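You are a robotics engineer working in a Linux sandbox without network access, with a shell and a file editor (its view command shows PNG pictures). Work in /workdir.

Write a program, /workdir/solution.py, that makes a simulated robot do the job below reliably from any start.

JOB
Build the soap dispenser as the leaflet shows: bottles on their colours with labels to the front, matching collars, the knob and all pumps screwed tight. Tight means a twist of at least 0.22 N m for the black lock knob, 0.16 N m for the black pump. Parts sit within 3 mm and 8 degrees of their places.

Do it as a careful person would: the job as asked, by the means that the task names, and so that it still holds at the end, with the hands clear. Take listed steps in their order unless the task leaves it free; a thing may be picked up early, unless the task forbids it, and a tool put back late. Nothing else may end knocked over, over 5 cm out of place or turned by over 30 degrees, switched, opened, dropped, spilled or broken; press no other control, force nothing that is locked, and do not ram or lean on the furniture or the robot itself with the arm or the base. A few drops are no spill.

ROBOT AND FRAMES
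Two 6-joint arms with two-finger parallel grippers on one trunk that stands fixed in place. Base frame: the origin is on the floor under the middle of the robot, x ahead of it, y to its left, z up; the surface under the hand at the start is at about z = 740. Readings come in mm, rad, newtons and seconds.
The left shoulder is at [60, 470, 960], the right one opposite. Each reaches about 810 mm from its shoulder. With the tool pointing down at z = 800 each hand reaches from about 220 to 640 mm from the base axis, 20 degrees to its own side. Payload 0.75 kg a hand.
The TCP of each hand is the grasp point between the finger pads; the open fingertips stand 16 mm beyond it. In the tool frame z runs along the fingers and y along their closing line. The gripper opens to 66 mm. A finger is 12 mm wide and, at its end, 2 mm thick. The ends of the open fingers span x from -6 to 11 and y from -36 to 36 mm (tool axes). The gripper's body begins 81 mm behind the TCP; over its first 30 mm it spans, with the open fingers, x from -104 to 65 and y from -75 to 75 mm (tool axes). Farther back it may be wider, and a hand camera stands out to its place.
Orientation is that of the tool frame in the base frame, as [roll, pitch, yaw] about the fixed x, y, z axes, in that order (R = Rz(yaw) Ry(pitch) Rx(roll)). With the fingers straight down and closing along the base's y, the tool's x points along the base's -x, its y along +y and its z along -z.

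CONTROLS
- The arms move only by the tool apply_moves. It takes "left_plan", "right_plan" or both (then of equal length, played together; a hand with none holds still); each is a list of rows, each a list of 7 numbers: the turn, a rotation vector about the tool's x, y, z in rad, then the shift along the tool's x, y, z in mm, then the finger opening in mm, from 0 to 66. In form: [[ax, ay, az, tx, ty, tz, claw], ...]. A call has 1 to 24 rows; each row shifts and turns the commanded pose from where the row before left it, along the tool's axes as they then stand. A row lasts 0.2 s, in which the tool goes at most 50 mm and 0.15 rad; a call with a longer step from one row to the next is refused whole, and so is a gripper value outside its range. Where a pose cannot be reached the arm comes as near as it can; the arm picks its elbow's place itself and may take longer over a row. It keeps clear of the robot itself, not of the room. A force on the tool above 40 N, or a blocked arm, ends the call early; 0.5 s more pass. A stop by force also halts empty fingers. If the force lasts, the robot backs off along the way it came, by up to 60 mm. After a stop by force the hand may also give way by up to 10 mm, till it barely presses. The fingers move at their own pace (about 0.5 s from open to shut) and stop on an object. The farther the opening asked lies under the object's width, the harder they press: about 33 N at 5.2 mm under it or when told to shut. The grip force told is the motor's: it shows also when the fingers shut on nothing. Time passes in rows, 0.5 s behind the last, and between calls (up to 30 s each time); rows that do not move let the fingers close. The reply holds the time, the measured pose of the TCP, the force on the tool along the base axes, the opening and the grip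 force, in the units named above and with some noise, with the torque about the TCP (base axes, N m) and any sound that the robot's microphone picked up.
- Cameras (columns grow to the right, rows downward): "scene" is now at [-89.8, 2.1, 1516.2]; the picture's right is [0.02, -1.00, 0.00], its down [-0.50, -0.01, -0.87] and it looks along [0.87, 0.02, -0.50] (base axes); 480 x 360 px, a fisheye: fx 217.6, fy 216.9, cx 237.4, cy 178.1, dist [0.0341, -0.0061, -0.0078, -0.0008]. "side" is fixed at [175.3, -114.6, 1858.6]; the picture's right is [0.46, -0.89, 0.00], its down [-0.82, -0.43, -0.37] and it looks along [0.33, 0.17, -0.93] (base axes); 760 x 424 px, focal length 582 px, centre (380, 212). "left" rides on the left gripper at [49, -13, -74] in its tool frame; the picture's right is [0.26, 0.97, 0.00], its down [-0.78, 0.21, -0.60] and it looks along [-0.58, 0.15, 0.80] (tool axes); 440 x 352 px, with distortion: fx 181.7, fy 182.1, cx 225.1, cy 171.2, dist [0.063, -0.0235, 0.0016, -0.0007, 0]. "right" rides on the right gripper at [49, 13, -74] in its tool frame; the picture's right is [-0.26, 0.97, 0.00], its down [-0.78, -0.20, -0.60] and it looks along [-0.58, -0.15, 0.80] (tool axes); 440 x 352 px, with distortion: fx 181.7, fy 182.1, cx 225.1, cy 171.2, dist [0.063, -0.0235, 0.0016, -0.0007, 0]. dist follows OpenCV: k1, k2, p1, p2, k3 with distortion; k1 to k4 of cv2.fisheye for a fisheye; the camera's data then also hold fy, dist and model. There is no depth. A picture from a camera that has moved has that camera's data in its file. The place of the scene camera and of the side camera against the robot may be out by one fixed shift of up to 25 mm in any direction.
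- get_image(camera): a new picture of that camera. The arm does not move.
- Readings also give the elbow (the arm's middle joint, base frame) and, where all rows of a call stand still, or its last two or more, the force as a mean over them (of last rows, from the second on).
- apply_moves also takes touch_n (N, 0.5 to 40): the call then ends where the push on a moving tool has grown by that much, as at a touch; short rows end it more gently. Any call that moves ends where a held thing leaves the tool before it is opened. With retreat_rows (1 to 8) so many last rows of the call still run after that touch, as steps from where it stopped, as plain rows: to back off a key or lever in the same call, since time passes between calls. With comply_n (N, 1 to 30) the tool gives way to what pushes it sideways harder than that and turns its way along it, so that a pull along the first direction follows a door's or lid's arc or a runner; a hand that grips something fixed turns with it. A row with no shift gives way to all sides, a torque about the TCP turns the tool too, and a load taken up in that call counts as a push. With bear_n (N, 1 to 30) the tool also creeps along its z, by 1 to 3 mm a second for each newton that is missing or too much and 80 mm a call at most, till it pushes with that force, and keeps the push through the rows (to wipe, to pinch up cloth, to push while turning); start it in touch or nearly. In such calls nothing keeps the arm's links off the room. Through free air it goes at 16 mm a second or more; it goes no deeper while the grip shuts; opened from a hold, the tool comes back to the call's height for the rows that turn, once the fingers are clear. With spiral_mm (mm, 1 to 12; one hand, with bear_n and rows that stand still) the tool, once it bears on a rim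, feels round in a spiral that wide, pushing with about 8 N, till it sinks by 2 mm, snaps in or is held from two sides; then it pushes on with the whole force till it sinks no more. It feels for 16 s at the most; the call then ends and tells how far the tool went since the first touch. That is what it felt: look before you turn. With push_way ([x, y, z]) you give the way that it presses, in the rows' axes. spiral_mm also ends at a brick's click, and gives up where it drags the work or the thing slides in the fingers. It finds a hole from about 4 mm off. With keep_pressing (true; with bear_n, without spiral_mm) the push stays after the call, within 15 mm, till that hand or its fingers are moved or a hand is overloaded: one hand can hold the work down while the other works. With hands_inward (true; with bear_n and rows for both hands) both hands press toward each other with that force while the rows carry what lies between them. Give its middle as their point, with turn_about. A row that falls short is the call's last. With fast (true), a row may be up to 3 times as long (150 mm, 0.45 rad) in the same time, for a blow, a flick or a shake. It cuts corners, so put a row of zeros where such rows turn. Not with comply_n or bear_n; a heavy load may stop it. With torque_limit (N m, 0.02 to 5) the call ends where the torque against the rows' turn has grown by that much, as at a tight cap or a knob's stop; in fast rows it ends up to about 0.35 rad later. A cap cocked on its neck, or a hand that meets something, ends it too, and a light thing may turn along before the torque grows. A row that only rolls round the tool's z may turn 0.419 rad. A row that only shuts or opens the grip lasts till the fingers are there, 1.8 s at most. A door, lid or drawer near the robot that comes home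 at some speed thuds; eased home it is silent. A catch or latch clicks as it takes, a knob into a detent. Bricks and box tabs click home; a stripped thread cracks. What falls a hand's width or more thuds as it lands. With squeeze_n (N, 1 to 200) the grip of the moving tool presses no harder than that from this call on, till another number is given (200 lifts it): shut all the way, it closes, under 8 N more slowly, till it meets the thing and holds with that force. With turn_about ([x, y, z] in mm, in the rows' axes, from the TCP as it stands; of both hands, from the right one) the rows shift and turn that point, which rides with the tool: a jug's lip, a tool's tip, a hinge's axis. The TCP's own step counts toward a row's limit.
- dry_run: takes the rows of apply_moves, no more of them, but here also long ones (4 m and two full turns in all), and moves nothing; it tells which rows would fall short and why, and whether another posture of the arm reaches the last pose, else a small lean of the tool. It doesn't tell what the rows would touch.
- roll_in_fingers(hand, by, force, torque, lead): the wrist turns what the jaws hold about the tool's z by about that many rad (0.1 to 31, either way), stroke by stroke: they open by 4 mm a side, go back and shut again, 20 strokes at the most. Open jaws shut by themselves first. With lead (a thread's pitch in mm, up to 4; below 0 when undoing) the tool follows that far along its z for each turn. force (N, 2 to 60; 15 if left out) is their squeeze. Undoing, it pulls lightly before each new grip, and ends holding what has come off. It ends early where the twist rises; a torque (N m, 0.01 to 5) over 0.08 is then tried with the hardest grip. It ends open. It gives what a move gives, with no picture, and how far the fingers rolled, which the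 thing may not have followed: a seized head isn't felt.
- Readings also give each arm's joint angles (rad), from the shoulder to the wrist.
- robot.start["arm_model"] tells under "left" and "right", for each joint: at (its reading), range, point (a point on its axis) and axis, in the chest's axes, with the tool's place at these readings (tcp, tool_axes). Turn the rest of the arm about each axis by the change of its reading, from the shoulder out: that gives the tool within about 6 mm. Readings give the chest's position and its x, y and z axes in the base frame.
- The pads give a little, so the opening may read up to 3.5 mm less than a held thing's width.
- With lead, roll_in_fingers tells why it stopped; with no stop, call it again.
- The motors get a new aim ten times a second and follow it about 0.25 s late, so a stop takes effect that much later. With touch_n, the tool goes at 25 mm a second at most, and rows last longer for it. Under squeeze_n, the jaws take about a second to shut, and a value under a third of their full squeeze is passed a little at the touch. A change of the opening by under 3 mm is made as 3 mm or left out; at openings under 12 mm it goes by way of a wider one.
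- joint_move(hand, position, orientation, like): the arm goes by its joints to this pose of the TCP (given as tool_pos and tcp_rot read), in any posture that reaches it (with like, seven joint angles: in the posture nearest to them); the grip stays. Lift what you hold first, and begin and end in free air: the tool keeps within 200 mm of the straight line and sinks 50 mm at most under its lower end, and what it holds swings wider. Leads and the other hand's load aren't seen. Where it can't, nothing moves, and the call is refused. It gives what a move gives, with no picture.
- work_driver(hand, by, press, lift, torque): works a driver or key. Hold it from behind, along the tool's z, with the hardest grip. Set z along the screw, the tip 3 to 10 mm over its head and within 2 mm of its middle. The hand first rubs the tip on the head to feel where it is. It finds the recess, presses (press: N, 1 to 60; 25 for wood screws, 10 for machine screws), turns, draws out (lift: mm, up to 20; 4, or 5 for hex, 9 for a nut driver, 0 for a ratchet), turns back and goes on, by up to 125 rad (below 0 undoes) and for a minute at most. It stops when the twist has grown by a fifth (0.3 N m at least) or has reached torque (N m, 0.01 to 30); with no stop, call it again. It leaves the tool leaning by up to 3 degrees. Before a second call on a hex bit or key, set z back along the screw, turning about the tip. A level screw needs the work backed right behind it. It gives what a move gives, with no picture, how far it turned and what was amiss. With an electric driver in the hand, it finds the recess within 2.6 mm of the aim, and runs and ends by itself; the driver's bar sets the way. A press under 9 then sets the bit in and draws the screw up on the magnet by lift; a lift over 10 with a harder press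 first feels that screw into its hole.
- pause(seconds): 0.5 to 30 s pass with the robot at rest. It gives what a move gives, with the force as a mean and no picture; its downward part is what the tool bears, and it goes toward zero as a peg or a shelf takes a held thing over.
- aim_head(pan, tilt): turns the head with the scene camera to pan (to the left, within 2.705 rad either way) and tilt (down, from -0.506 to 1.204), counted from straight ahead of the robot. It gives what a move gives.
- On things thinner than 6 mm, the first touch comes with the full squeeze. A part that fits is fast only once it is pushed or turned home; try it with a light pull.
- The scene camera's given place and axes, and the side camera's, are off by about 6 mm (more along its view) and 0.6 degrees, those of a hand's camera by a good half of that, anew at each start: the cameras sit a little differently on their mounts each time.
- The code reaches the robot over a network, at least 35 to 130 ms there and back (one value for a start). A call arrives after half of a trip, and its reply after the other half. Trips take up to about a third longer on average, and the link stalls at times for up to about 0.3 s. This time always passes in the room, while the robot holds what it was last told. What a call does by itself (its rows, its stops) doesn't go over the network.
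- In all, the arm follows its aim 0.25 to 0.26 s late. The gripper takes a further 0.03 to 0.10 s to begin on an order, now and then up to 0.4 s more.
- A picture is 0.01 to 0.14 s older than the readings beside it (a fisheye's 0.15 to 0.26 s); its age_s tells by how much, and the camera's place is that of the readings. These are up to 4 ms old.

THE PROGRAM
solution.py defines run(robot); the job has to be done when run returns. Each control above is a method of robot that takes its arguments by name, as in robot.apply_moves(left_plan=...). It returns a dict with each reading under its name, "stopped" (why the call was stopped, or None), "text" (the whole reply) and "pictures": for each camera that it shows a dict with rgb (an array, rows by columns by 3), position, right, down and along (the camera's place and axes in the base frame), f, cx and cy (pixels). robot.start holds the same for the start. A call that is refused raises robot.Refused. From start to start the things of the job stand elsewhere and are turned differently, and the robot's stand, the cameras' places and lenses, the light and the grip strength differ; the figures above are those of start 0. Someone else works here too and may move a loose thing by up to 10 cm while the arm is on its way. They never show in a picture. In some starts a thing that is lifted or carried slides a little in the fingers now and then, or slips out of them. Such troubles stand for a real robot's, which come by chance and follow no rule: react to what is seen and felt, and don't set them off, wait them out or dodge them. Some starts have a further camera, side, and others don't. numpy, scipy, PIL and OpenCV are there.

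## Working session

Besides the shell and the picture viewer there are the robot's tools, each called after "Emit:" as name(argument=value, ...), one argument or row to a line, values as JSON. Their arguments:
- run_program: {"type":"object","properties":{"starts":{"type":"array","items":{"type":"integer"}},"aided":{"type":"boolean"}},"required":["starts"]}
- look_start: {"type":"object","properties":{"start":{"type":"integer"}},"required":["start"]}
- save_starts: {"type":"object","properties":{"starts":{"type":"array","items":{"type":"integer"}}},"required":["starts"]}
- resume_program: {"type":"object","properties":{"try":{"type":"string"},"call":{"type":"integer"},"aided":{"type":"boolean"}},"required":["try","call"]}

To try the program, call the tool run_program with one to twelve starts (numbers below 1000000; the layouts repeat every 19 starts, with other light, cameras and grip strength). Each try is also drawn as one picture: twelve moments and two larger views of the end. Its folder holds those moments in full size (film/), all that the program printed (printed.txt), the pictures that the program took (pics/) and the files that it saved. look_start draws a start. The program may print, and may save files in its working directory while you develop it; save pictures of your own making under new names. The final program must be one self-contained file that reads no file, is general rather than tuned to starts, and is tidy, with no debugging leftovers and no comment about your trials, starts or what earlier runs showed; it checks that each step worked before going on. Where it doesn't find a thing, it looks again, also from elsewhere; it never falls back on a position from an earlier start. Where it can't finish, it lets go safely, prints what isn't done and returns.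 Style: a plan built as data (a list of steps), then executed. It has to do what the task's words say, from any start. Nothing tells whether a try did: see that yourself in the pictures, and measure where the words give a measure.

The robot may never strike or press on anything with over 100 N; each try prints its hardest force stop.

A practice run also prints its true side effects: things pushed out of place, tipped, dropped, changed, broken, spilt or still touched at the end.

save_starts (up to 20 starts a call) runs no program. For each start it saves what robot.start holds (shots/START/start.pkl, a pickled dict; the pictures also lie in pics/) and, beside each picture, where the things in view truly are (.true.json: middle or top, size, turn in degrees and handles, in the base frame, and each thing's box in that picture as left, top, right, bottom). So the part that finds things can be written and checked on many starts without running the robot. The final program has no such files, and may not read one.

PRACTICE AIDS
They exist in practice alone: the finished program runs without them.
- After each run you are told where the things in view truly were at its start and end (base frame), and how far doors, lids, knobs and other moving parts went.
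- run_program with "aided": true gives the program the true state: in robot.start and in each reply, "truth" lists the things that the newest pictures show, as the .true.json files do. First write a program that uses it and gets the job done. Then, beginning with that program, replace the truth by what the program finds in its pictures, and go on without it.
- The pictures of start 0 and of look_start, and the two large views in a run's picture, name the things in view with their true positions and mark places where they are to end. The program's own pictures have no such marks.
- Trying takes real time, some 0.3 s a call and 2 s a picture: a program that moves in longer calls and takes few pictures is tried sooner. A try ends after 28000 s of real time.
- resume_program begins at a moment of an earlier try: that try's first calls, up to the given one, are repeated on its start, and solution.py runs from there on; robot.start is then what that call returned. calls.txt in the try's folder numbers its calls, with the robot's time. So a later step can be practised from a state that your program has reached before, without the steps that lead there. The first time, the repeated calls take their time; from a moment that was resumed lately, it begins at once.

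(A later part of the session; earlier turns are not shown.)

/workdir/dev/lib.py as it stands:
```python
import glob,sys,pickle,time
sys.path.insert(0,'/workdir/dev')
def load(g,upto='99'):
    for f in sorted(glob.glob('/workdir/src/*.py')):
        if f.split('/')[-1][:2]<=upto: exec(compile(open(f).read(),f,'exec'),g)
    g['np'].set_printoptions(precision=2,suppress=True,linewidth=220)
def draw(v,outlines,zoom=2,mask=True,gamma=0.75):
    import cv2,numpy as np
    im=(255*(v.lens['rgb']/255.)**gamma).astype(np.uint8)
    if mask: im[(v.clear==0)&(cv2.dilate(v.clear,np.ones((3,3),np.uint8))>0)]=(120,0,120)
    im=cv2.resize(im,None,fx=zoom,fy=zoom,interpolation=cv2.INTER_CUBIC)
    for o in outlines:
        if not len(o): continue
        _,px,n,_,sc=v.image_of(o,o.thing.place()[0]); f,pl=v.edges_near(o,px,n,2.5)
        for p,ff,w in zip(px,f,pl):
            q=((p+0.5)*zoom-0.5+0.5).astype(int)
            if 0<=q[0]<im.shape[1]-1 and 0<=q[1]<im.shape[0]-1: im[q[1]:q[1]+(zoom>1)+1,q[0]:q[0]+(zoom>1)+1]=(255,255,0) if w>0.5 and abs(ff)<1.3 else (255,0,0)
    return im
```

```bash
cd /workdir; cat src/90_run.py src/30_shapes.py src/40_belief.py
```

```text
# ---------------------------------------------------------------- the job

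Step = namedtuple("Step", "action kind place rims words")
ATTEMPTS = 10
SETBACKS = (Trouble, ValueError, cv2.error)  # the last two come from a picture that yields no usable fit


def build_plan(stand):
    """The leaflet's steps in its order; each arm starts with the pocket that is farthest from it."""
    rightward = sorted(COLOURS, key=lambda colour: -apply(stand.pose(), (POCKET_X[colour], 0, 0))[1])
    on_post = (0, POST_Y, STUD_TOP - 6), (6,)
    plan = [Step(make_room, "pump", None, (), "move the pumps clear of the stand")]
    plan += [Step(fit_part, f"{colour} bottle", (POCKET_X[colour], POCKET_Y, FLOOR), (15,),
                  f"stand the {colour} bottle on its colour")
             for colour in reversed(rightward)]
    plan += [Step(fit_part, "plate", (0, POCKET_Y, SHOULDERS), (27, 18), "lay the lock plate over the necks"),
             Step(fit_part, "knob", *on_post, "set the lock knob on the post"),
             Step(tighten, "knob", *on_post, "screw the lock knob tight")]
    plan += [Step(fit_part, f"{colour} collar", (POCKET_X[colour], POCKET_Y, PLATE_TOP), (23,),
                  f"put the {colour} collar on its bottle")
             for colour in reversed(rightward)]
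    for colour in rightward:
        in_neck = (POCKET_X[colour], POCKET_Y, NECK_TOP - 8), (102, 31, 8)
        plan += [Step(fit_part, "pump", *in_neck, f"set a pump into the {colour} bottle"),
                 Step(tighten, "pump", *in_neck, f"screw the pump of the {colour} bottle tight")]
    return plan


def recover(cell):
    """After trouble: notes what has left the fingers, and takes the hand out of its tight spot."""
    if cell.tried:
        cell.tried[0].shunned.append(cell.tried[1])
    for arm in cell.arms.values():
        held = cell.held_by(arm)
        if held and holds(arm, held):
            for _ in range(2):
                bottom = apply(held.pose(), held.shape.skin)[:, 2].min()
                arm.go(within_reach(arm.side, lifted(arm.pose(), np.clip(TABLE + 155 - bottom, 5, 120))), 12.0, free=False)
                held.doubt(2 * GRIPPED)
                cell.look(arm)
            continue
        if held:
            held.lose()
        if not arm.parked:
            arm.let_go(arm.claw or min(arm.width() + 24, OPEN), 50 if arm.pose()[2, 3] < CRUISE + 30 else 0)


def perform(cell, step):
    for _ in range(ATTEMPTS):
        cell.tried = None
        try:
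            if step.action(cell, step):
                return
        except SETBACKS as trouble:
            print(f"While trying to {step.words}: {trouble}.")
            recover(cell)
    raise Impasse(f"it was not possible to {step.words}")


def finish(cell):
    """Sets down what a hand still holds, and takes both hands away."""
    for arm in cell.arms.values():
        held = cell.held_by(arm)
        if held:
            set_aside(cell, held)
        cell.park(arm)


def run(robot):
    cell, plan = Cell(robot), None
    try:
        perform(cell, Step(survey, None, None, (), "find the things"))
        plan = build_plan(cell.thing("stand"))
        while plan:
            perform(cell, plan[0])
            plan.pop(0)
        print("The dispenser is built.")
    except (Impasse, *SETBACKS) as trouble:
        print(f"Giving up: {trouble}. Not done:", "; ".join(step.words for step in plan) if plan else "the whole job")
    try:
        finish(cell)
    except SETBACKS as trouble:
        print(f"The hands could not be cleared: {trouble}.")

# ---------------------------------------------------------------- shapes (mm, each in its own frame)

TABLE = 740.0
COLOURS = ("orange", "green", "blue")
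BOTTLES, COLLARS = ([f"{colour} {part}" for colour in COLOURS] for part in ("bottle", "collar"))
TINTS = (*COLOURS, "black", "white", "wood", "metal", "shade")
BLACK, METAL = TINTS.index("black"), TINTS.index("metal")
POCKET_X = {"orange": -85.0, "green": 0.0, "blue": 85.0}
POCKET_Y, POST_Y = -16.0, 40.0
FLOOR, WALL_TOP, SHOULDERS, PLATE_TOP, NECK_TOP, STUD_TOP = 10.0, 24.0, 110.0, 114.0, 137.0, 128.0
PLATFORM_EDGE = 180.0
RACK_HOLES, RACK_TOP, REST_TOP = (-74.0, 0.0, 74.0), 108.0, 14.0


class Solid:
    """A box or an upright rod. Holes are (x, y, radius); a traced solid's outline is sought in pictures."""

    def __init__(self, tint, x, y, z, is_rod=False, bevel=0.0, holes=(), traced=True, pitch=0.0):
        spans = np.array([x, y, z], float)
        self.tint, self.is_rod, self.bevel, self.traced = tint, is_rod, bevel, traced
        self.half = (spans[:, 1] - spans[:, 0]) / 2
        self.frame = frame(rx(pitch), spans.mean(1))
        self.holes = [(np.array(hole[:2]) - spans.mean(1)[:2], hole[2]) for hole in holes]

    def rim(self, corners, height, facing):
        """Edges round a prism: both ends, and the normals of the two faces that meet there."""
        corners = np.c_[corners, np.zeros(len(corners))]
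        ends = np.roll(corners, -1, 0)
        sides = facing * unit(np.cross(ends - corners, UP))
        edges = [(a + up * height * UP, b + up * height * UP, n, up * UP)
                 for up in (-1, 1) for a, b, n in zip(corners, ends, sides)]
        if facing > 0 and height > 0.5:
            edges += [(a - height * UP, a + height * UP, n, m) for a, n, m in zip(corners, sides, np.roll(sides, 1, 0))]
        return edges

    def edge_samples(self):
        """Rows of point, tangent, two face normals and bevel."""
        core = self.half - self.bevel
        corners = circle(core[0]) if self.is_rod else np.array([[1, 1], [-1, 1], [-1, -1], [1, -1]]) * core[:2]
        edges = [(*edge, self.bevel) for edge in self.rim(corners, core[2], 1)]
        for centre, radius in self.holes:
            edges += [(*edge, 0.0) for edge in self.rim(centre + circle(radius), self.half[2], -1)]
        R, rows = self.frame[:3, :3], []
        for a, b, first, second, bevel in edges:
            count = int(np.clip(norm(b - a) / 2.5, 1, 10 if self.is_rod else 50))
            rows += [[*apply(self.frame, a + (b - a) * (k + 0.5) / count), *R @ (b - a) / count,
                      *R @ first, *R @ second, bevel] for k in range(count)]
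        return np.array(rows)

    def skin(self):
        """Points on the solid's sides."""
        levels = np.linspace(-self.half[2], self.half[2], int(self.half[2] / 8) + 2)
        if self.is_rod:
            ring = circle(self.half[0], 10 if self.half[0] > 4 else 3)
        else:
            xs, ys = (np.linspace(-half, half, int(half / 9) + 2) for half in self.half[:2])
            ring = [(x, y) for x in xs for y in ys if x in xs[[0, -1]] or y in ys[[0, -1]]]
        return apply(self.frame, [(*point, z) for point in ring for z in levels])


def circle(radius, count=40):
    angles = np.arange(count) * 2 * np.pi / count
    return radius * np.c_[np.cos(angles), np.sin(angles)]


def about(middle, half):
    return middle - half, middle + half


def rod(tint, radius, z, at=(0, 0), **more):
    return Solid(tint, about(at[0], radius), about(at[1], radius), z, is_rod=True, **more)


class Shape:
    def __init__(self, solids):
        self.solids, self.tints = solids, np.array([TINTS.index(solid.tint or "metal") for solid in solids])
        traced = [(k, solid.edge_samples()) for k, solid in enumerate(solids) if solid.traced]
        self.edges = np.vstack([rows for _, rows in traced] or [np.zeros((0, 13))])
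        self.owner = np.array([k for k, rows in traced for _ in rows], int)
        self.skin = np.vstack([solid.skin() for solid in solids if solid.half.min() > 0.5])

    def outline(self, eye):
        """The edge samples that form outlines as seen from eye: points, tangents, outward ways, solids."""
        sight = eye - self.edges[:, :3]
        chosen = (np.sum(self.edges[:, 6:9] * sight, 1) > 0) != (np.sum(self.edges[:, 9:12] * sight, 1) > 0)
        edges = self.edges[chosen]
        outward = unit(np.cross(edges[:, 3:6], sight[chosen]))
        outward *= np.sign(np.sum(outward * (edges[:, 6:9] + edges[:, 9:12]), 1))[:, None]
        return edges[:, :3] + edges[:, 12:] * outward, edges[:, 3:6], outward, self.owner[chosen]


def faced(tint, x, y, z, side_tint=None, **more):
    """A solid of which only the top face is traced."""
    return [Solid(side_tint, x, y, (z[0], z[1] - 0.1), traced=False, **more), Solid(tint, x, y, (z[1] - 0.1, z[1]), **more)]


def stand_shape():
    solids = [Solid("metal", (-130, 130), (-55, 55), (0, FLOOR), traced=False),
              rod("metal", 7, (FLOOR, SHOULDERS), (0, POST_Y), traced=False),
              rod("metal", 4, (SHOULDERS, STUD_TOP), (0, POST_Y), traced=False)]
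    for colour, x in POCKET_X.items():
        solids.append(Solid(colour, about(x, 23.2), about(POCKET_Y, 23.2), (FLOOR, FLOOR + 0.4)))
        for side in (-28.25, 28.25):
            solids += faced("metal", about(x + side, 1.5), about(POCKET_Y, 29.75), (FLOOR, WALL_TOP), "metal")
            solids += faced("metal", about(x, 29.75), about(POCKET_Y + side, 1.5), (FLOOR, WALL_TOP), "metal")
    return Shape(solids)


def bottle_shape(colour, *label):
    return Shape([Solid(colour, (-26, 26), (-26, 26), (0, 100), bevel=3.2),
                  rod(colour, 11.8, (100, 127), bevel=0.8), rod("shade", 9.75, (127, 127.1)), *label])


SHAPES = {
    "stand": stand_shape(),
    "plate": Shape(faced("metal", (-119.6, 119.6), (-26.7, 26.7), (0, 4), holes=[(x, 0, 13.2) for x in POCKET_X.values()])
                   + faced("metal", (-15.9, 15.9), (26.7, 69.8), (0, 4), holes=[(0, POST_Y - POCKET_Y, 5)])),
    "rest": Shape([*(Solid("wood", about(x, 8), (-35, 35), (0, REST_TOP - 0.5), traced=False) for x in (-52, 52)),
                   Solid("wood", (-44, 44), (-12, 12), (0, 8), traced=False)]),
    "knob": Shape([rod("black", 14, (0, 18.2), bevel=2.2)]),
    "pump": Shape([rod("black", 16.4, (-0.2, 18.8), bevel=2.2), rod("black", 11.5, (32.7, 44), bevel=1.2),
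                   Solid("black", (-4.2, 4.2), (-34, 0), (36.5, 43), bevel=1.5), rod("metal", 4.5, (18, 32), traced=False),
                   rod("white", 5.5, (-23, 0)), rod("white", 2.5, (-94, -23))]),
    "pump body": Shape([rod("black", 18.5, (-2, 21), traced=False), rod("black", 14, (21, 46), traced=False)]),
    "rack": Shape([Solid("wood", (-110, 110), (-22, 22), (96, RACK_TOP), bevel=1.0),
                   Solid("wood", (-110, 110), (-35, 35), (0, 8.5), bevel=1.5),
                   Solid("wood", (-110, -102), (-22, 22), (8, 96)), Solid("wood", (102, 110), (-22, 22), (8, 96))]),
    "leaflet": Shape([Solid("white", (-210, 210), about(-29, 1), about(132.5, 148.5), pitch=-0.47),
                      Solid("white", (-200, 200), (-20, 96), (0, 100), traced=False)]),
    "room": Shape([Solid("black", (-300, PLATFORM_EDGE), (-620, 620), (770, 828), traced=False)]),
    "dispenser": Shape([Solid(None, (-120, 120), (-45, 55), (0, 135), traced=False)]),
    "wall": Shape([Solid(None, (-300, 1000), (-5, 5), (TABLE, 1600), traced=False)]),
    **{f"{colour} bottle": bottle_shape(colour) for colour in COLOURS},
    **{f"{colour} collar": Shape([rod(colour, 19.8, (0.2, 8.8), holes=[(0, 0, 12.7)])]) for colour in COLOURS},
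}
LABELLED = {f"{colour} bottle": bottle_shape(colour, Solid("white", (-20, 20), (-26.3, -26), (28, 84.5))) for colour in COLOURS}


class Scenery:
    """The solids of the known things at their places, for casting rays and measuring clearance."""

    def __init__(self, things):
        things = [thing for thing in things if thing.known]
        self.solids = [solid for thing in things for solid in thing.shape.solids]
        self.frames = np.vstack([thing.pose() @ [solid.frame for solid in thing.shape.solids] for thing in things])
        self.half = np.array([solid.half for solid in self.solids])
        self.is_rod = np.array([solid.is_rod for solid in self.solids])
        self.tints = np.concatenate([*(thing.shape.tints for thing in things), [METAL]])
        counts = np.cumsum([0] + [len(thing.shape.solids) for thing in things])
        self.first = dict(zip(things, counts))

    def first_hits(self, eye, targets):
        """For the ray from eye through each target, the index of the solid that it meets first (or -1) and how far off."""
        ways, nearest, hits = unit(targets - eye), np.full(len(targets), np.inf), np.full(len(targets), -1)
        for k, solid in enumerate(self.solids):
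            R, centre = self.frames[k, :3, :3], self.frames[k, :3, 3]
            near = np.flatnonzero(norm(centre - eye) ** 2 - np.maximum(ways @ (centre - eye), 0) ** 2 < solid.half @ solid.half)
            if not len(near):
                continue
            origin, way, half = (eye - centre) @ R, ways[near] @ R + 1e-12, solid.half - 0.3 * solid.bevel
            low, high = (-np.sign(way) * half - origin) / way, (np.sign(way) * half - origin) / way
            enter, leave = low.max(1), high.min(1)
            if solid.is_rod:
                a, b = np.sum(way[:, :2] ** 2, 1), way[:, :2] @ origin[:2]
                root = np.sqrt(np.maximum(b * b - a * (origin[:2] @ origin[:2] - half[0] ** 2), 0))
                enter, leave = np.maximum(enter, (-b - root) / a), np.minimum(leave, (-b + root) / a)
            met = (enter < leave) & (enter > 0) & (enter < nearest[near])
            for middle, radius in solid.holes:
                met &= np.max([norm(origin[:2] + way[:, :2] * t[:, None] - middle) for t in (enter, leave)], 0) > radius
            nearest[near[met]], hits[near[met]] = enter[met], k
        return hits, nearest

    def gaps(self, points, radii=0.0, cap=30.0, floor=TABLE):
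        """How far balls are from the nearest solid or the table, up to cap."""
        radii = np.broadcast_to(radii, points.shape[:-1]).ravel()
        flat = points.reshape(-1, 3)
        gaps = np.minimum(flat[:, 2] - floor - radii, cap)
        low, high = (flat - radii[:, None]).min(0), (flat + radii[:, None]).max(0)
        extent = np.einsum("kij,kj->ki", np.abs(self.frames[:, :3, :3]), self.half) + cap
        centres = self.frames[:, :3, 3]
        for k in np.flatnonzero(np.all((centres - extent < high) & (centres + extent > low), 1) & (self.half.min(1) > 0.5)):
            near = np.flatnonzero(flat[:, 2] - radii < centres[k, 2] + extent[k, 2])
            beyond = np.abs((flat[near] - centres[k]) @ self.frames[k, :3, :3])
            if self.is_rod[k]:
                beyond[:, 0], beyond[:, 1] = np.hypot(beyond[:, 0], beyond[:, 1]), -1e3
            beyond -= self.half[k]
            gaps[near] = np.minimum(gaps[near], norm(np.maximum(beyond, 0)) + np.minimum(beyond.max(1), 0) - radii[near])
        return gaps.reshape(points.shape[:-1])

# ---------------------------------------------------------------- what is known, and how well

# Doubts about a pose: turns about, then shifts along, the axes of what carries it.
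SURE = np.zeros(6)
STANDING = np.array([0.001, 0.001, 0.15, 8.0, 8.0, 0.2])
LYING = np.array([0.15, 0.15, 0.15, 8.0, 8.0, 3.0])
SEATED = np.array([0.006, 0.006, 0.012, 0.4, 0.4, 0.2])
SET_DOWN = np.array([0.012, 0.012, 0.03, 0.8, 0.8, 1.0])
PERCHED = np.array([0.03, 0.03, 0.2, 1.5, 1.5, 2.0])
GRIPPED = np.array([0.03, 0.08, 0.04, 2.0, 0.7, 2.0])
TURNED = np.array([0.008, 0.008, 0.2, 0.5, 0.5, 0.6])
JOSTLED = np.array([0.0, 0.0, 0.005, 0.7, 0.7, 0.0])
JOINT_DOUBT = np.radians([1.5, 1.0, 1.0, 2.5, 2.0, 2.5])
POSTURE_DOUBT = np.radians([0.07, 0.07, 0.07, 0.12, 0.12, 0.12])
HAND_CAMERA_DOUBT = np.array([0.006, 0.006, 0.006, 6.0, 4.0, 7.0])
SCENE_CAMERA_DOUBT = np.array([0.011, 0.011, 0.011, 15.0, 15.0, 17.0])


class Belief:
    """Corrections to the joints, the cameras and the things' poses, with their joint covariance."""

    def __init__(self):
        self.state, self.spread = np.zeros(0), np.zeros((0, 0))

    def add(self, doubt):
        part = slice(len(self.state), len(self.state) + len(doubt))
        self.state, self.spread = np.pad(self.state, (0, len(doubt))), np.pad(self.spread, (0, len(doubt)))
        self.fade(part, 0.0, doubt)
        return part

    def saved(self):
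        return self.state.copy(), self.spread.copy()

    def restore(self, saved):
        self.state, self.spread = saved[0].copy(), saved[1].copy()

    def fade(self, part, keep, doubt):
        """Keeps a share of a part's corrections and adds fresh doubt."""
        self.state[part] *= keep
        self.spread[part, :] *= keep
        self.spread[:, part] *= keep
        self.spread[part, part] += np.diag(np.square(doubt))


class Calibration:
    """An arm's true frame: the read joints with a lasting offset and one that changes with the posture."""

    def __init__(self, belief, side, read_joints):
        self.belief, self.side, self.read_joints = belief, side, read_joints
        self.lasting, self.passing = belief.add(JOINT_DOUBT), belief.add(POSTURE_DOUBT)
        self.posture = np.zeros(6)

    def offsets(self):
        return self.belief.state[self.lasting] + self.belief.state[self.passing]

    def note_posture(self):
        keep = np.exp(-norm(self.read_joints() - self.posture) / 1.2)
        self.belief.fade(self.passing, keep, POSTURE_DOUBT * np.sqrt(1 - keep ** 2))
        self.posture = self.read_joints()

    def place(self):
        """The pose, and its twist for each correction."""
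        pose, axes, points = arm_frames(self.side, self.read_joints() + self.offsets())
        twists = np.zeros((6, len(self.belief.state)))
        twists[:, self.lasting] = twists[:, self.passing] = np.c_[axes, np.cross(points, axes)].T
        return pose, twists


class Thing:
    """Something with a pose, carried by the table (None), another thing or an arm's calibration."""

    def __init__(self, belief, kind):
        self.belief, self.kind, self.shape, self.part = belief, kind, SHAPES.get(kind), belief.add(SURE)
        self.carrier, self.pivot, self.rest, self.known = None, np.eye(4), np.eye(4), False
        self.slack, self.fixed, self.astray, self.fallen, self.bound_for = SURE, False, False, False, None
        self.label_votes, self.spout_votes, self.sightings = np.zeros(4), 0.0, 0
        self.handling, self.turned, self.wrings = None, 0.0, 0

    @property
    def held(self):
        return isinstance(self.carrier, Calibration)

    @property
    def found(self):
        return self.known and not self.astray

    @property
    def proven(self):
        return self.found and self.sightings > 1

    def put(self, pose, doubt, carrier=None):
        local = inverse(carrier.place()[0]) @ pose if carrier else pose
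        self.pivot = frame(p=(0, 0, 0) if isinstance(carrier, Calibration) and self.shape else local[:3, 3])
        self.carrier, self.rest, self.known = carrier, inverse(self.pivot) @ local, True
        self.slack, self.astray = doubt, False
        self.belief.fade(self.part, 0.0, doubt)

    def lose(self):
        """Notes that the thing has fallen from where it was."""
        self.put(self.pose(), SURE)
        self.known, self.fixed, self.fallen = False, False, True

    def doubt(self, more):
        self.belief.fade(self.part, 1.0, more)

    def place(self):
        base, twists = self.carrier.place() if self.carrier else (np.eye(4), np.zeros((6, len(self.belief.state))))
        moved = base @ self.pivot @ nudge(self.belief.state[self.part])
        axes = base[:3, :3].T
        twists[:, self.part] = np.r_[np.c_[axes, np.cross(moved[:3, 3], axes)], np.c_[0 * axes, axes]].T
        return moved @ self.rest, twists

    def pose(self):
        return self.place()[0]


def fixture(kind, pose):
    """A thing at a pose that is beyond doubt."""
    thing = Thing(Belief(), kind)
    thing.put(pose, SURE)
    return thing


class Camera(Thing):
    def __init__(self, belief):
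        super().__init__(belief, "camera")
        self.greys, self.mounted, self.last_open_view = [], False, None

    def mount(self, picture, doubt, hand=None):
        axes = Rotation.from_matrix(np.transpose([picture[name] for name in ("right", "down", "along")])).as_matrix()
        self.put(frame(axes, picture["position"]), doubt, hand)
```

```bash
cd /workdir; cat dev/show.py | head -40; ls runs/037_start316; grep -n "stopped" runs/037_start316/trace.txt | head; tail -60 runs/037_start316/trace.txt | cut -c1-220
```

```text
# usage: show.py RUN from_step to_step [names to keep in look lines]
import sys,re,glob
run=glob.glob(f'/workdir/runs/{sys.argv[1]}*')[0]; lo,hi=int(sys.argv[2]),int(sys.argv[3]); keep=sys.argv[4].split(',') if len(sys.argv)>4 else None
on=lo<0; n=0; mx=int(sys.argv[5]) if len(sys.argv)>5 else 90
for l in open(run+'/trace.txt'):
    m=re.search(r'STEP (\d+)',l)
    if m: on=lo<=int(m[1])<=hi
    if not on: continue
    l=l.rstrip()
    if ' look ' in l:
        if keep is None or keep==['']: continue
        m=re.match(r'(.*? [\d.]+s )(.*)',l); parts=[p.strip() for p in m[2].split('  ') if p.strip()]
        l=m[1]+'  '.join(p for p in parts if any(p.lstrip('^').startswith(k) for k in keep) or p.startswith('NEW') or '!' in p)
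    print(re.sub(r'(?<=\S) {3,}',' ',l)[:230]); n+=1
    if n>=mx: break
calls.pk
calls.txt
film
film.png
pics
printed.txt
snaps
solution.py
trace.txt
84:#131 t252    >> put>travel stopped in row 5 (right hand): the held thing left the tool; the commanded pose is now the measured one
85:#131 t252  TROUBLE the right arm was stopped on its way
#152 t327   look r seek 4.7s  rack 0.99/211  blbo 0.96/28  stan 0.80/13  plat! 0.08/124  pump 0.90/85  pump 0.91/31  pump 0.80/73
#154 t336   look r seek 7.6s  orbo 0.93/136  stan 0.84/34  orco 0.98/50  grco 0.89/38  blco 0.97/44
#156 t346   look r seek 8.0s NEW plat orbo 0.94/192  grbo 0.73/131  stan 0.77/58  orco 0.86/64  grco 0.89/62  blco 0.72/55  plat 0.99/45
#158 t356   look r seek 0.4s  orbo 1.00/71  grbo 1.00/44  plat 0.71/106
#158 t356  plan plate NONE
#161 t367   look l take>inspect 0.3s  rack 1.00/15  plat 1.00/199
#163 t371   look l take>inspect 4.5s  rack 0.83/28  plat 1.00/75  pump 0.83/12
#165 t378   look l take>inspect 0.1s  plat 0.98/51
#165 t378  TROUBLE no hand can get at the plate
#167 t380     grip [1] 66.0 -> 66.1 F(3,-1,-3) grip 0.1
#168 t381  plan plate NONE
#170 t383   look l take>inspect 0.1s  plat 0.79/35
#172 t385   look l take>inspect 0.2s  plat 0.87/42
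#174 t386   look l take>inspect 0.1s  plat 1.00/40
#174 t386  TROUBLE no hand can get at the plate
#176 t388     grip [1] 66.0 -> 66.1 F(-1,0,-1) grip 0.0
#177 t390  plan plate NONE
#179 t391   look l take>inspect 0.1s  plat 0.97/40
#181 t393   look l take>inspect 0.1s  plat 1.00/39
#183 t394   look l take>inspect 0.1s  plat 1.00/40
#183 t394  TROUBLE no hand can get at the plate
#185 t396     grip [1] 66.0 -> 66.1 F(-2,2,0) grip 0.0
#186 t398  plan plate NONE
#188 t399   look l take>inspect 0.1s  plat 0.96/32
#190 t402   look l take>inspect 0.2s  plat 1.00/68
#192 t406   look l take>inspect 0.2s  plat 0.83/32
#192 t406  TROUBLE no hand can get at the plate
#194 t408     grip [1] 66.0 -> 66.1 F(-1,2,0) grip 0.1
#195 t409  plan plate NONE
#197 t414   look l take>inspect 2.6s  plat! 0.13/68
#199 t418   look l take>inspect 3.0s  plat! 0.10/71
#201 t422   look l take>inspect 0.3s NEW plat plat 0.80/42
#201 t422  TROUBLE no hand can get at the plate
#203 t424     grip [1] 66.0 -> 66.1 F(-0,0,0) grip 0.1
#206 t429   look l seek 0.2s  rack 0.92/141  orbo 1.00/13  grbo 0.94/17  pump 0.55/40  pump 0.57/40  plat 0.86/69
#206 t429  plan plate NONE
#208 t432   look l take>inspect 0.1s  rack 1.00/8  plat 0.98/33
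#210 t436   look l take>inspect 0.1s  rack 0.85/23  plat 0.73/20
#212 t437   look l take>inspect 0.2s  rack 0.83/28  pump 0.85/11  plat 0.78/62
#212 t437  TROUBLE no hand can get at the plate
#214 t439     grip [1] 66.0 -> 66.1 F(-1,0,-0) grip 0.1
#215 t441  plan plate NONE
#217 t445   look l take>inspect 0.2s  rack 1.00/28  plat 0.70/47
#219 t448   look l take>inspect 0.3s  rack 1.00/36  plat 0.39/61
#221 t450   look l take>inspect 0.2s  rack 0.95/35  plat 0.72/50
#221 t450  TROUBLE no hand can get at the plate
#223 t452     grip [1] 66.0 -> 66.1 F(1,-1,-1) grip 0.0
#224 t454  plan plate NONE
#226 t455   look l take>inspect 0.2s  rack 1.00/28  plat 0.79/53
#228 t457   look l take>inspect 0.2s  rack 1.00/23  plat 0.97/82
#230 t460   look l take>inspect 0.2s  rack 1.00/21  plat 0.90/33
#230 t460  TROUBLE no hand can get at the plate
#232 t462     grip [1] 66.0 -> 66.1 F(3,-2,0) grip 0.1
#233 t464  plan plate NONE
#235 t467   look l take>inspect 0.3s  plat 0.97/67
#237 t472   look l take>inspect 0.2s  rack 0.99/23  plat 0.88/26
#239 t474   look l take>inspect 0.1s  plat 0.78/23
#239 t474  TROUBLE no hand can get at the plate
#241 t476     grip [1] 66.0 -> 66.1 F(-3,3,0) grip 0.0
#243 t483 END
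```

View /workdir/runs/037_start316/film.png

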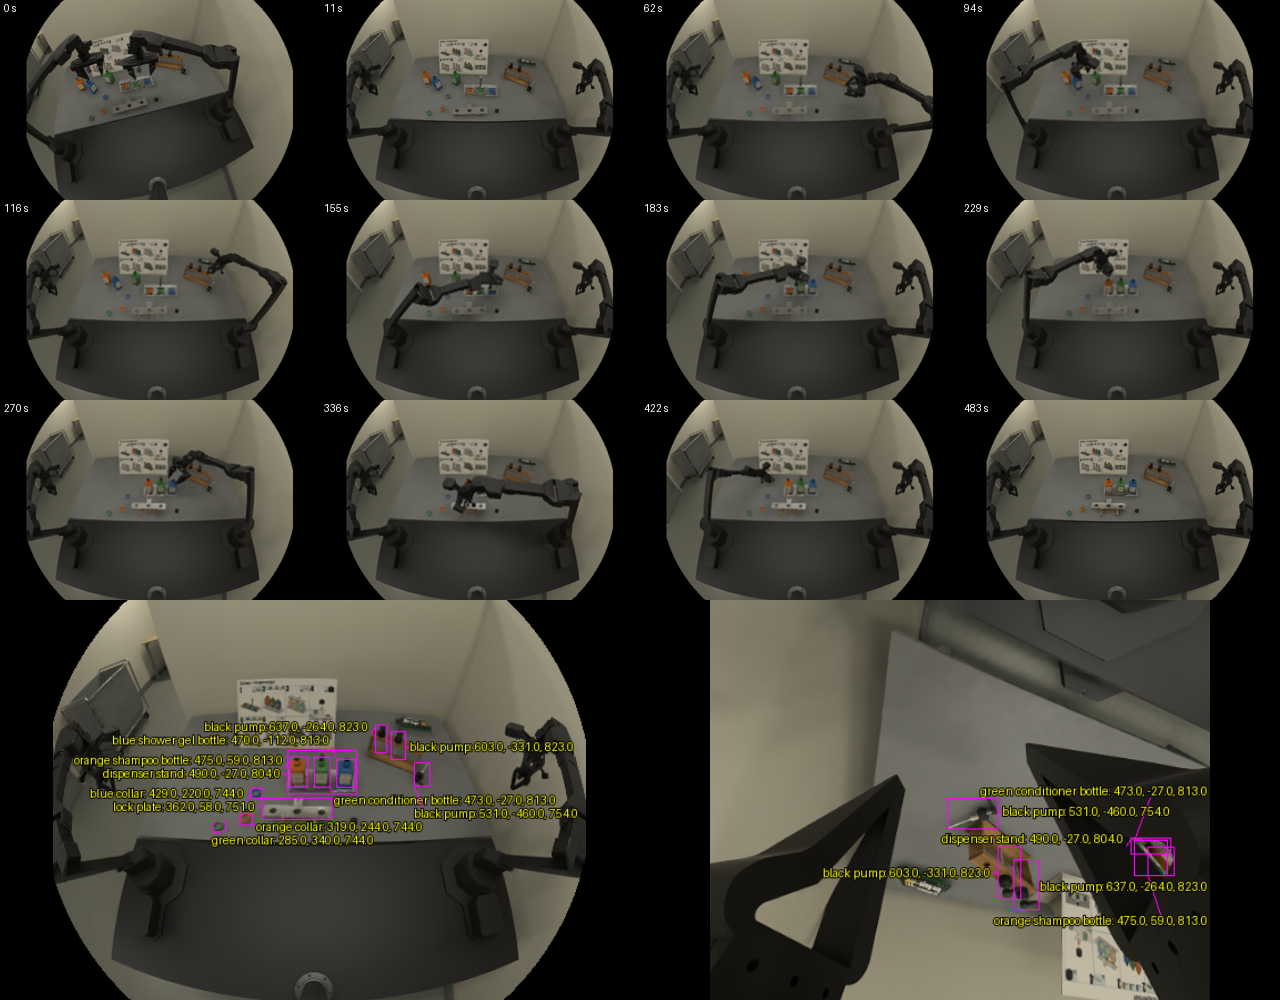

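```bash
cd /workdir; sed -n 72,104p runs/037_start316/trace.txt | cut -c1-250; ls runs/037_start316/pics | tail -48 | tr '\n' ' '; cat dev/replay.py
```

```text
#113 t226   look l put 0.2s  ^orbo 0.72/182  grbo 0.60/84  blbo 0.64/23  stan 0.53/85
#115 t227     grip [1] 50 -> 50.2 F(0,-0,0) grip 0.0
#117 t229   look l put>confirm 0.2s  rack 1.00/29  orbo 0.75/206  grbo 0.66/103  blbo 0.73/49  stan 0.55/85  knob 1.00/18
#117 t229     put [18] off (0.3,0.3,0.5) turn (-0.8,0.7,-0.1)
#117 t229 STEP 3 lay the lock plate over the necks
#117 t229  plan plate right h0 cost 2.3 lean 0.55 
#121 t240   look r take 0.2s  orbo 0.98/181  grbo 0.75/121  stan 0.69/41  plat 0.71/290  blco 0.88/51  knob 0.91/11
#123 t243   look r take 0.5s  orbo 0.98/182  grbo 0.64/118  stan 0.76/41  plat 0.51/173
#127 t246     settle [4] True off 0.9 8mrad z 1.2 q3 1.06
#128 t247     grip [1] 0 -> 31.3 F(0,3,-0) grip 33.0
#130 t249   look r take 0.2s  orbo 0.98/123  grbo 0.25/52  stan 0.73/15  ^plat 0.80/121  blco 0.92/49
#130 t249  plan plate right h0 cost 0.4 lean 0.56 
#131 t252    >> put>travel stopped in row 5 (right hand): the held thing left the tool; the commanded pose is now the measured one
#131 t252  TROUBLE the right arm was stopped on its way
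#133 t253     grip [1] 24.0 -> 24.1 F(2,3,-3) grip 0.1
#137 t259   look r seek 7.3s  orbo 0.90/88  grbo 0.79/118  blbo 0.94/158  stan 0.70/88  orco 0.86/36  grco 1.00/19  blco 0.92/29
#139 t270   look r seek 7.3s  orbo 0.97/64  grbo 0.94/118  blbo 0.97/72  orco 0.91/21  grco 0.99/17  blco 0.82/19
#142 t283   look r seek 7.3s NEW plat rack 0.98/83  orbo 0.93/114  grbo 0.88/113  blbo 0.68/79  stan 0.89/59  orco 0.88/67  blco 0.80/42  pump 0.99/39  knob 1.00/33  plat 0.80/116
#144 t295   look r seek 4.4s  rack 0.96/219  blbo 1.00/45  stan 0.94/17  plat! 0.07/148  pump 0.84/96  pump 0.85/66  pump 0.82/68
#146 t302   look r seek 7.9s  orbo 0.87/85  grbo 0.75/118  blbo 0.95/159  stan 0.74/85  orco 0.95/31  grco 0.89/14  blco 0.93/29
#148 t312   look r seek 7.9s  orbo 0.81/14  grbo 0.91/90  blbo 0.78/116  stan 0.75/70  orco 0.96/46  grco 0.95/21  blco 0.93/39  knob 1.00/15
#150 t324   look r seek 0.3s NEW plat rack 0.96/210  orbo 0.81/125  grbo 0.95/146  blbo 0.81/121  stan 0.70/74  plat 0.77/60  blco 0.65/54  pump 0.00/15  pump 0.47/38  knob 1.00/20
#152 t327  SPOUT turned 20.0
#152 t327   look r seek 4.7s  rack 0.99/211  blbo 0.96/28  stan 0.80/13  plat! 0.08/124  pump 0.90/85  pump 0.91/31  pump 0.80/73
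#154 t336   look r seek 7.6s  orbo 0.93/136  stan 0.84/34  orco 0.98/50  grco 0.89/38  blco 0.97/44
#156 t346   look r seek 8.0s NEW plat orbo 0.94/192  grbo 0.73/131  stan 0.77/58  orco 0.86/64  grco 0.89/62  blco 0.72/55  plat 0.99/45
#158 t356   look r seek 0.4s  orbo 1.00/71  grbo 1.00/44  plat 0.71/106
#158 t356  plan plate NONE
#161 t367   look l take>inspect 0.3s  rack 1.00/15  plat 1.00/199
#163 t371   look l take>inspect 4.5s  rack 0.83/28  plat 1.00/75  pump 0.83/12
#165 t378   look l take>inspect 0.1s  plat 0.98/51
#165 t378  TROUBLE no hand can get at the plate
#167 t380     grip [1] 66.0 -> 66.1 F(3,-1,-3) grip 0.1
203_left.json 203_left.png 205_left.json 205_left.png 210_left.json 210_left.png 212_left.json 212_left.png 214_left.json 214_left.png 220_left.json 220_left.png 222_left.json 222_left.png 224_left.json 224_left.png 229_left.json 229_left.png 231_left.json 231_left.png 234_left.json 234_left.png 239_left.json 239_left.png 241_left.json 241_left.png 243_left.json 243_left.png 245_left.json 245_left.png 251_left.json 251_left.png 253_left.json 253_left.png 255_left.json 255_left.png 260_left.json 260_left.png 262_left.json 262_left.png 264_left.json 264_left.png 269_left.json 269_left.png 272_left.json 272_left.png 274_left.json 274_left.png # helpers: replay a saved look
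import os; os.environ['OMP_NUM_THREADS']=os.environ['OPENBLAS_NUM_THREADS']='1'
from lib import *; load(globals(),'99'); exec(open('/workdir/dev/snap.py').read())
Thing.sightings,Thing.spout_votes,Thing.label_votes=2,0.0,np.zeros(4)
class Still:
    def __init__(s,cam,pic): s.r={'pictures':{cam:pic}}
    def get_image(s,camera): return s.r
def replay(run,n):
    d=glob.glob(f'/workdir/runs/{run}*')[0]; cell,cam,pic,truth,seek=load_state(f'{d}/snaps/look{n}.pk')
    cell.link.robot=Still(cam,pic); return cell,cam,pic,truth,[cell.things[k] for k in seek]
def shot(cell,view,zoom=2,things=None):
    sc=Scenery(cell.things); view.refresh()
    return draw(view,[view.trace(t,sc) for t in things or cell.things if t.known and len(t.shape.edges) and t.kind!='leaflet'],zoom)
def relook(run,n,zoom=2,before=False):
    cell,cam,pic,truth,seek=replay(run,n); arm=cell.arms[cam]; keep={}; g=globals(); O=g['observe']
    def ob(view,things,belief):
        keep['view']=view
        if before: keep['before']=shot(cell,view,zoom)
        keep['seen']=O(view,things,belief); return keep['seen']
    g['observe']=ob
    try: t=time.time(); cell.look(arm,seek); dt=time.time()-t
    finally: g['observe']=O
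    print(run,n,f'{dt:.1f}s',tell(cell,keep['seen'],truth))
    return cell,keep
def save(ims,cols=2,name='/tmp/v.png',width=1300):
    h,w=ims[0].shape[:2]; ims=ims+[np.zeros_like(ims[0])]*(-len(ims)%cols)
    im=np.vstack([np.hstack(ims[k:k+cols]) for k in range(0,len(ims),cols)])
    if im.shape[1]>width: im=cv2.resize(im,None,fx=width/im.shape[1],fy=width/im.shape[1],interpolation=cv2.INTER_AREA)
    cv2.imwrite(name,im[...,::-1])
if __name__=='__main__':
    ims=[]
    for a in sys.argv[1:]:
        run,n=a.split(':'); cell,k=relook(run,int(n)); ims.append(shot(cell,k['view']))
    save(ims,min(2,len(ims)))
```

```bash
cd /workdir; cat src/55_search.py
```

```text
# ---------------------------------------------------------------- finding things anywhere in a picture

WORK_AREA = np.array([[150.0, -760.0], [860.0, 680.0]])
LABEL_POINTS = np.mgrid[-15:16:6, -26.3:-26, 34:80:9].reshape(3, -1).T
SPOUT_POINTS = np.mgrid[-8:9:8, -31:-16:3.5, 40:41].reshape(3, -1).T  # along the spout and on both sides of it
SPOUT_TURNS = np.array([frame(rz(angle)) for angle in np.arange(72) * np.pi / 36])


class Lookout:
    """How to seek a kind of thing: the tint at a mark on it, the size of a search cell, the ways it may rest, the merit asked,
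    its doubt, how far from a shoulder it may be, and how many outline samples are ample."""

    def __init__(self, tint, mark, cell, rests, least, doubt=STANDING, reach=720, ample=70):
        self.tint, self.mark, self.cell = TINTS.index(tint), np.array(mark, float), cell
        self.rests, self.least, self.doubt, self.reach, self.ample = rests, least, doubt, reach, ample


def headings(count, span=2 * np.pi, first=0.0, height=0.0, tilt=np.eye(3)):
    return [frame(rz(first + span * k / count) @ tilt, (0, 0, TABLE + height)) for k in range(count)]


LYING_PUMPS = [rest for roll in (0.37, 2.77) for rest in headings(24, height=16.4, tilt=ry(1.53) @ rz(roll))]
LYING_BOTTLES = headings(24, height=26, tilt=ry(np.pi / 2))
LOOKOUTS = {
    "leaflet": Lookout("white", (0, -29, 132), 80, headings(11, 1.4, -2.2), 0.4, STANDING * [1, 1, 1, 2, 2, 1], 1100),
    "rack": Lookout("wood", (0, 0, RACK_TOP), 50, headings(20, np.pi), 0.6),
    "stand": Lookout("green", (0, POCKET_Y, FLOOR), 40, headings(48), 0.55),
    "plate": Lookout("metal", (22, 0, 4), 50, headings(48, height=REST_TOP), 0.68, ample=140),
    "knob": Lookout("black", (0, 0, 12), 30, headings(1), 0.85),
    "pump": Lookout("black", (0, 0, 9), 30, LYING_PUMPS, 0.68, LYING),
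    **{f"{colour} bottle": Lookout(colour, (0, 0, 80), 40, headings(7, np.pi / 2), 0.55) for colour in COLOURS},
    **{f"{colour} collar": Lookout(colour, (0, 0, 9), 30, headings(1), 0.75) for colour in COLOURS},
}
AFTER_A_FALL = {
    "plate": [LOOKOUTS["plate"],
              Lookout("metal", (22, 0, 4), 50, headings(48, height=REST_TOP / 2), 0.68, LYING * [1, 1, 1, 1, 1, 2.5])],
    **{kind: [LOOKOUTS[kind], Lookout(colour, (0, 0, 70), 50, LYING_BOTTLES, 0.55, LYING)]
       for kind, colour in zip(BOTTLES, COLOURS)},
}


def search_cells(view, lookout, scenery, near):
    """Middles of the cells in which the picture shows the tint of a mark and no known thing explains it."""
    level = apply(lookout.rests[0], lookout.mark)[2]
    likeness = view.likeness[lookout.tint]
    if lookout.tint == METAL:
        likeness = likeness - cv2.blur(likeness, (31, 31))
    pixels = np.argwhere((likeness > 0.25) & (view.clear > 0))[:, ::-1]
    if not len(pixels):
        return []
    points = view.on_level(pixels[::len(pixels) // 6000 + 1], level)
    points = points[np.all((points[:, :2] > WORK_AREA[0]) & (points[:, :2] < WORK_AREA[1]), 1)]
    points = points[np.min([norm((points - shoulder(side))[:, :2]) for side in SIDE], 0) < lookout.reach]
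    if near is not None:
        points = points[norm(points[:, :2] - near[:2]) < 190]
    hits, depths = scenery.first_hits(view.eye, points)
    points = points[(hits < 0) | ((scenery.tints[hits] != lookout.tint) & (depths > norm(points - view.eye)))]
    cells, counts = np.unique(np.round(points[:, :2] / lookout.cell), axis=0, return_counts=True)
    return [np.r_[cells[k] * lookout.cell, level] for k in np.argsort(-counts)[:60] if counts[k] > 1]


def best_shift(view, thing, pose, mark, reach):
    """The level shift of a pose at which its outline agrees best with the picture: agreement and new pose."""
    spot = apply(pose, mark)
    pixel = view.project(spot)
    rate = max(np.sqrt(abs(np.linalg.det(view.project(spot + np.eye(3)[:2]) - pixel))), 0.05)
    step = max(reach / 4, 1 / rate)
    outline, _ = view.bare_outline(thing, pose, max(1.5, rate * norm(np.ptp(thing.shape.skin, axis=0)) / 25))
    _, pixels, normals, _, _ = view.image_of(outline, pose)
    offsets = np.arange(-np.ceil(reach / step), np.ceil(reach / step) + 1) * step
    shifts = np.stack(np.meshgrid(offsets, offsets, [0]), -1).reshape(-1, 3)
    moved = pixels + (view.project(spot + shifts) - pixel)[:, None]
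    scores = view.agreement(outline.tints, outline.signs, moved, max(1.2, 0.8 * step * rate) * normals).mean(1)
    return scores.max(), shifted(pose, shifts[np.argmax(scores)])


def guesses_on_table(view, thing, lookout, scenery, near):
    """Poses that a loose thing may have: agreement, pose, doubt and carrier."""
    poses = [shifted(rest, (cell - apply(rest, lookout.mark)) * [1, 1, 0])
             for cell in search_cells(view, lookout, scenery, near) for rest in lookout.rests]
    return [(*best_shift(view, thing, pose, lookout.mark, lookout.cell / 2), lookout.doubt, None) for pose in poses]


def guesses_in_rack(view, thing, rack):
    poses = [rack.pose() @ frame(rz(angle), (x, 0, RACK_TOP)) for x in RACK_HOLES for angle in np.arange(16) * np.pi / 8]
    return [(*best_shift(view, thing, pose, (0, 0, 25), 2.0), PERCHED, rack) for pose in poses]


def guesses_in_fingers(view, thing):
    """A held thing may have swung about the closing line, and slid along the fingers."""
    tool = thing.carrier.place()[0]
    poses = [tool @ frame(ry(swing), (0, 0, thing.handling.depth + slide)) @ frame(p=(0, 0, -thing.handling.depth))
             @ inverse(tool) @ thing.pose()
             for swing in np.arange(-12, 13) * 0.1 for slide in (-6, 0, 6)]
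    return [(*best_shift(view, thing, pose, thing.handling.pinch, 5.0), GRIPPED, thing.carrier) for pose in poses]


def guesses_on_seat(view, thing, carrier, seat):
    """A thing that was brought to a seat may lie there, or have stuck on its way down, askew."""
    tilts = [np.eye(3)] + [turned(tilt * rz(k * np.pi / 4)[0]) for tilt in (0.2, 0.4) for k in range(8)]
    poses = [lifted(carrier.pose() @ seat @ frame(tilt), rise) for tilt in tilts for rise in (0, 8, 16, 24)]
    return [(*best_shift(view, thing, pose, LOOKOUTS[thing.kind].mark, 5.0), 2 * PERCHED, carrier) for pose in poses]


def try_guess(view, probe, things, belief, fewest, pose, doubt, carrier):
    """Fits a guess to the picture and takes it back; gives its merit, which is less for a scanty outline, and its fitted pose."""
    saved = belief.saved()
    probe.put(pose, doubt, carrier)
    prior, merit = belief.state.copy(), 0.0
    for reaches in ((5, 4, 3), (3, 2), ()):
        outline = view.trace(probe, Scenery([*things, probe]))
        if len(outline) < 8:
            break
        if reaches:
            view.refine([outline], belief, prior, reaches)
        else:
            whole = len(view.bare_outline(probe, probe.pose(), 2.0)[0])
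            ample = max(fewest, min(0.6 * whole, 45 if carrier else LOOKOUTS[probe.kind].ample))
            merit = view.match(outline) * min(1.0, len(outline) / ample) ** 0.5
    pose = probe.pose()
    belief.restore(saved)
    view.refresh()
    return merit, pose


def search(view, thing, things, belief, near=None, so_far=0.0):
    """Seeks a thing all over a picture, or near a place, and puts it where it matches well, and better than so far."""
    probe, things = copy.copy(thing), [other for other in things if other is not thing and not other.astray]
    probe.shape, scenery, fewest, least = SHAPES[thing.kind], Scenery(things), 22, LOOKOUTS[thing.kind].least
    if thing.held:
        guesses = guesses_in_fingers(view, probe)
        fewest, least = max(22, 0.7 * len(view.trace(probe, Scenery([*things, probe])))), min(least, 0.58)
    else:
        lookouts = thing.fallen and AFTER_A_FALL.get(thing.kind) or [LOOKOUTS[thing.kind]]
        guesses = [guess for lookout in lookouts for guess in guesses_on_table(view, probe, lookout, scenery, near)]
        if thing.bound_for:
            guesses += guesses_on_seat(view, probe, *thing.bound_for)
        if thing.kind == "pump":
            guesses += [guess for rack in things if rack.kind == "rack" and rack.known
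                        for guess in guesses_in_rack(view, probe, rack)]
    tried, best = [], (max(least, so_far + 0.1), None)
    for agreement, pose, doubt, carrier in sorted(guesses, key=lambda guess: -guess[0])[:300]:
        skin = apply(pose, probe.shape.skin)
        if agreement < 0.15 or len(tried) == 10:
            break
        neighbours = sum(norm(skin - other).min() < 60 for other in tried)
        if any(norm(skin - other).max() < (14 if not thing.held else 7) for other in tried) or neighbours > 3 and not thing.held:
            continue
        room = 0 if carrier else 8
        if scenery.gaps(apply(pose, [LOOKOUTS[thing.kind].mark]), floor=0)[0] > room and scenery.gaps(skin, floor=0).min() > -12:
            tried.append(skin)
            merit, fitted = try_guess(view, probe, things, belief, fewest, pose, doubt, carrier)
            if merit > best[0]:
                best = merit, (fitted, doubt, carrier)
    if best[1]:
        thing.put(*best[1])
        thing.sightings, thing.spout_votes = 0, 0.0
        if not thing.carrier:
            thing.shape, thing.label_votes = probe.shape, np.zeros(4)
    return bool(best[1])


def label_votes(view, bottle, scenery):
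    """For each of a bottle's four faces: above 0 where the picture shows paper, below 0 where it shows none."""
    votes, own = np.zeros(4), scenery.first[bottle] + np.arange(len(bottle.shape.solids))
    for k in range(4):
        face = bottle.pose() @ frame(rz(k * np.pi / 2))
        points = apply(face, LABEL_POINTS)
        pixels = view.project(points)
        shown = (view.pick(view.clear, pixels) > 0) & np.isin(scenery.first_hits(view.eye, points)[0], own)
        facing = unit(view.eye - points.mean(0)) @ -face[:3, 1]
        if facing > 0.15 and shown.sum() > 8:
            bare = np.mean(view.pick(view.likeness[bottle.shape.tints[0]], pixels[shown]) > 0.6)
            votes[k] = (1 - 2 * bare) * min(1.0, shown.mean() * cv2.contourArea(cv2.convexHull(pixels.astype(np.float32))) / 40)
    return votes


def note_label(view, bottle, scenery):
    """Once the label's face is seen, or the three others are, the bottle's frame is turned to have it in front."""
    votes = bottle.label_votes = np.clip(bottle.label_votes + label_votes(view, bottle, scenery), -1.5, 1.5)
    face = int(np.argmax(votes))
    if votes[face] > 0.6 or np.sort(votes)[2] < -0.6 < votes[face]:
        bottle.rest, bottle.label_votes = bottle.rest @ frame(rz(face * np.pi / 2)), np.roll(votes, -face)
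        bottle.shape = LABELLED[bottle.kind]


def spout_votes(view, pump, things):
    """For each turn of a pump about its axis: above 0 where the picture shows a black strip in the spout's place, else below."""
    scenery = Scenery([*(thing for thing in things if thing is not pump), fixture("pump body", pump.pose())])
    points = apply_each(pump.pose() @ SPOUT_TURNS, SPOUT_POINTS).reshape(-1, 3)
    pixels, (hits, depths) = view.project(points), scenery.first_hits(view.eye, points)
    telling = (view.pick(view.clear, pixels) > 0) & (depths > norm(points - view.eye)) & (scenery.tints[hits] != BLACK)
    black = (telling * view.pick(view.likeness[BLACK], pixels)).reshape(len(SPOUT_TURNS), 3, -1)
    votes = black[:, 1] * (2 - 0.5 * (black[:, 0] + black[:, 2])) - telling.reshape(black.shape)[:, 1]
    return votes.mean(1) - np.any(points[:, 2].reshape(len(votes), -1) < TABLE - 8, 1)


def note_spout(view, pump, things):
    """Turns a pump about its axis where the pictures show its spout elsewhere than believed."""
    votes = pump.spout_votes = 0.6 * pump.spout_votes + spout_votes(view, pump, things)
    best = np.argmax(votes + 0.5 * (np.roll(votes, 1) + np.roll(votes, -1)))
    if votes[best] > max(0.3, votes[[-1, 0, 1]].max() + 0.35):
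        pump.put(pump.pose() @ SPOUT_TURNS[best], np.maximum(pump.slack, TURNED) * 0.5, pump.carrier)
        pump.spout_votes = np.roll(votes, -best)
```

```bash
cd /workdir/dev; ls ../runs/037_start316/snaps | tr '\n' ' '; python3 replay.py 037_start316:137 037_start316:139 037_start316:142 037_start316:156 037_start316:158 037_start316:161
```

```text
look10.pk look101.pk look104.pk look113.pk look117.pk look12.pk look121.pk look123.pk look130.pk look137.pk look139.pk look14.pk look142.pk look144.pk look146.pk look148.pk look150.pk look152.pk look154.pk look156.pk look158.pk look161.pk look163.pk look165.pk look17.pk look170.pk look172.pk look174.pk look179.pk look181.pk look183.pk look188.pk look19.pk look190.pk look192.pk look197.pk look199.pk look201.pk look206.pk look208.pk look21.pk look210.pk look212.pk look217.pk look219.pk look221.pk look226.pk look228.pk look23.pk look230.pk look235.pk look237.pk look239.pk look25.pk look28.pk look30.pk look32.pk look35.pk look37.pk look42.pk look44.pk look46.pk look49.pk look55.pk look59.pk look6.pk look61.pk look63.pk look68.pk look70.pk look73.pk look8.pk look85.pk look89.pk look91.pk look93.pk look99.pk step0.pk step1.pk step2.pk step3.pk 037_start316 137 8.0s orbo 0.90/88  grbo 0.79/118  blbo 0.94/158  stan 0.70/88  orco 0.86/36  grco 1.00/19  blco 0.92/29
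037_start316 139 7.9s orbo 0.97/64  grbo 0.94/118  blbo 0.97/72  orco 0.91/21  grco 0.99/17  blco 0.82/19
037_start316 142 8.3s rack 0.98/83  orbo 0.93/114  grbo 0.88/113  blbo 0.68/79  stan 0.89/59  orco 0.88/67  blco 0.80/42  pump 0.99/39  knob 1.00/33  plat 0.80/116
037_start316 156 8.2s orbo 0.94/192  grbo 0.73/131  stan 0.77/58  orco 0.86/64  grco 0.89/62  blco 0.72/55  plat 0.99/45
037_start316 158 0.4s orbo 1.00/71  grbo 1.00/44  plat 0.71/106
037_start316 161 0.2s rack 1.00/15  plat 1.00/199
```

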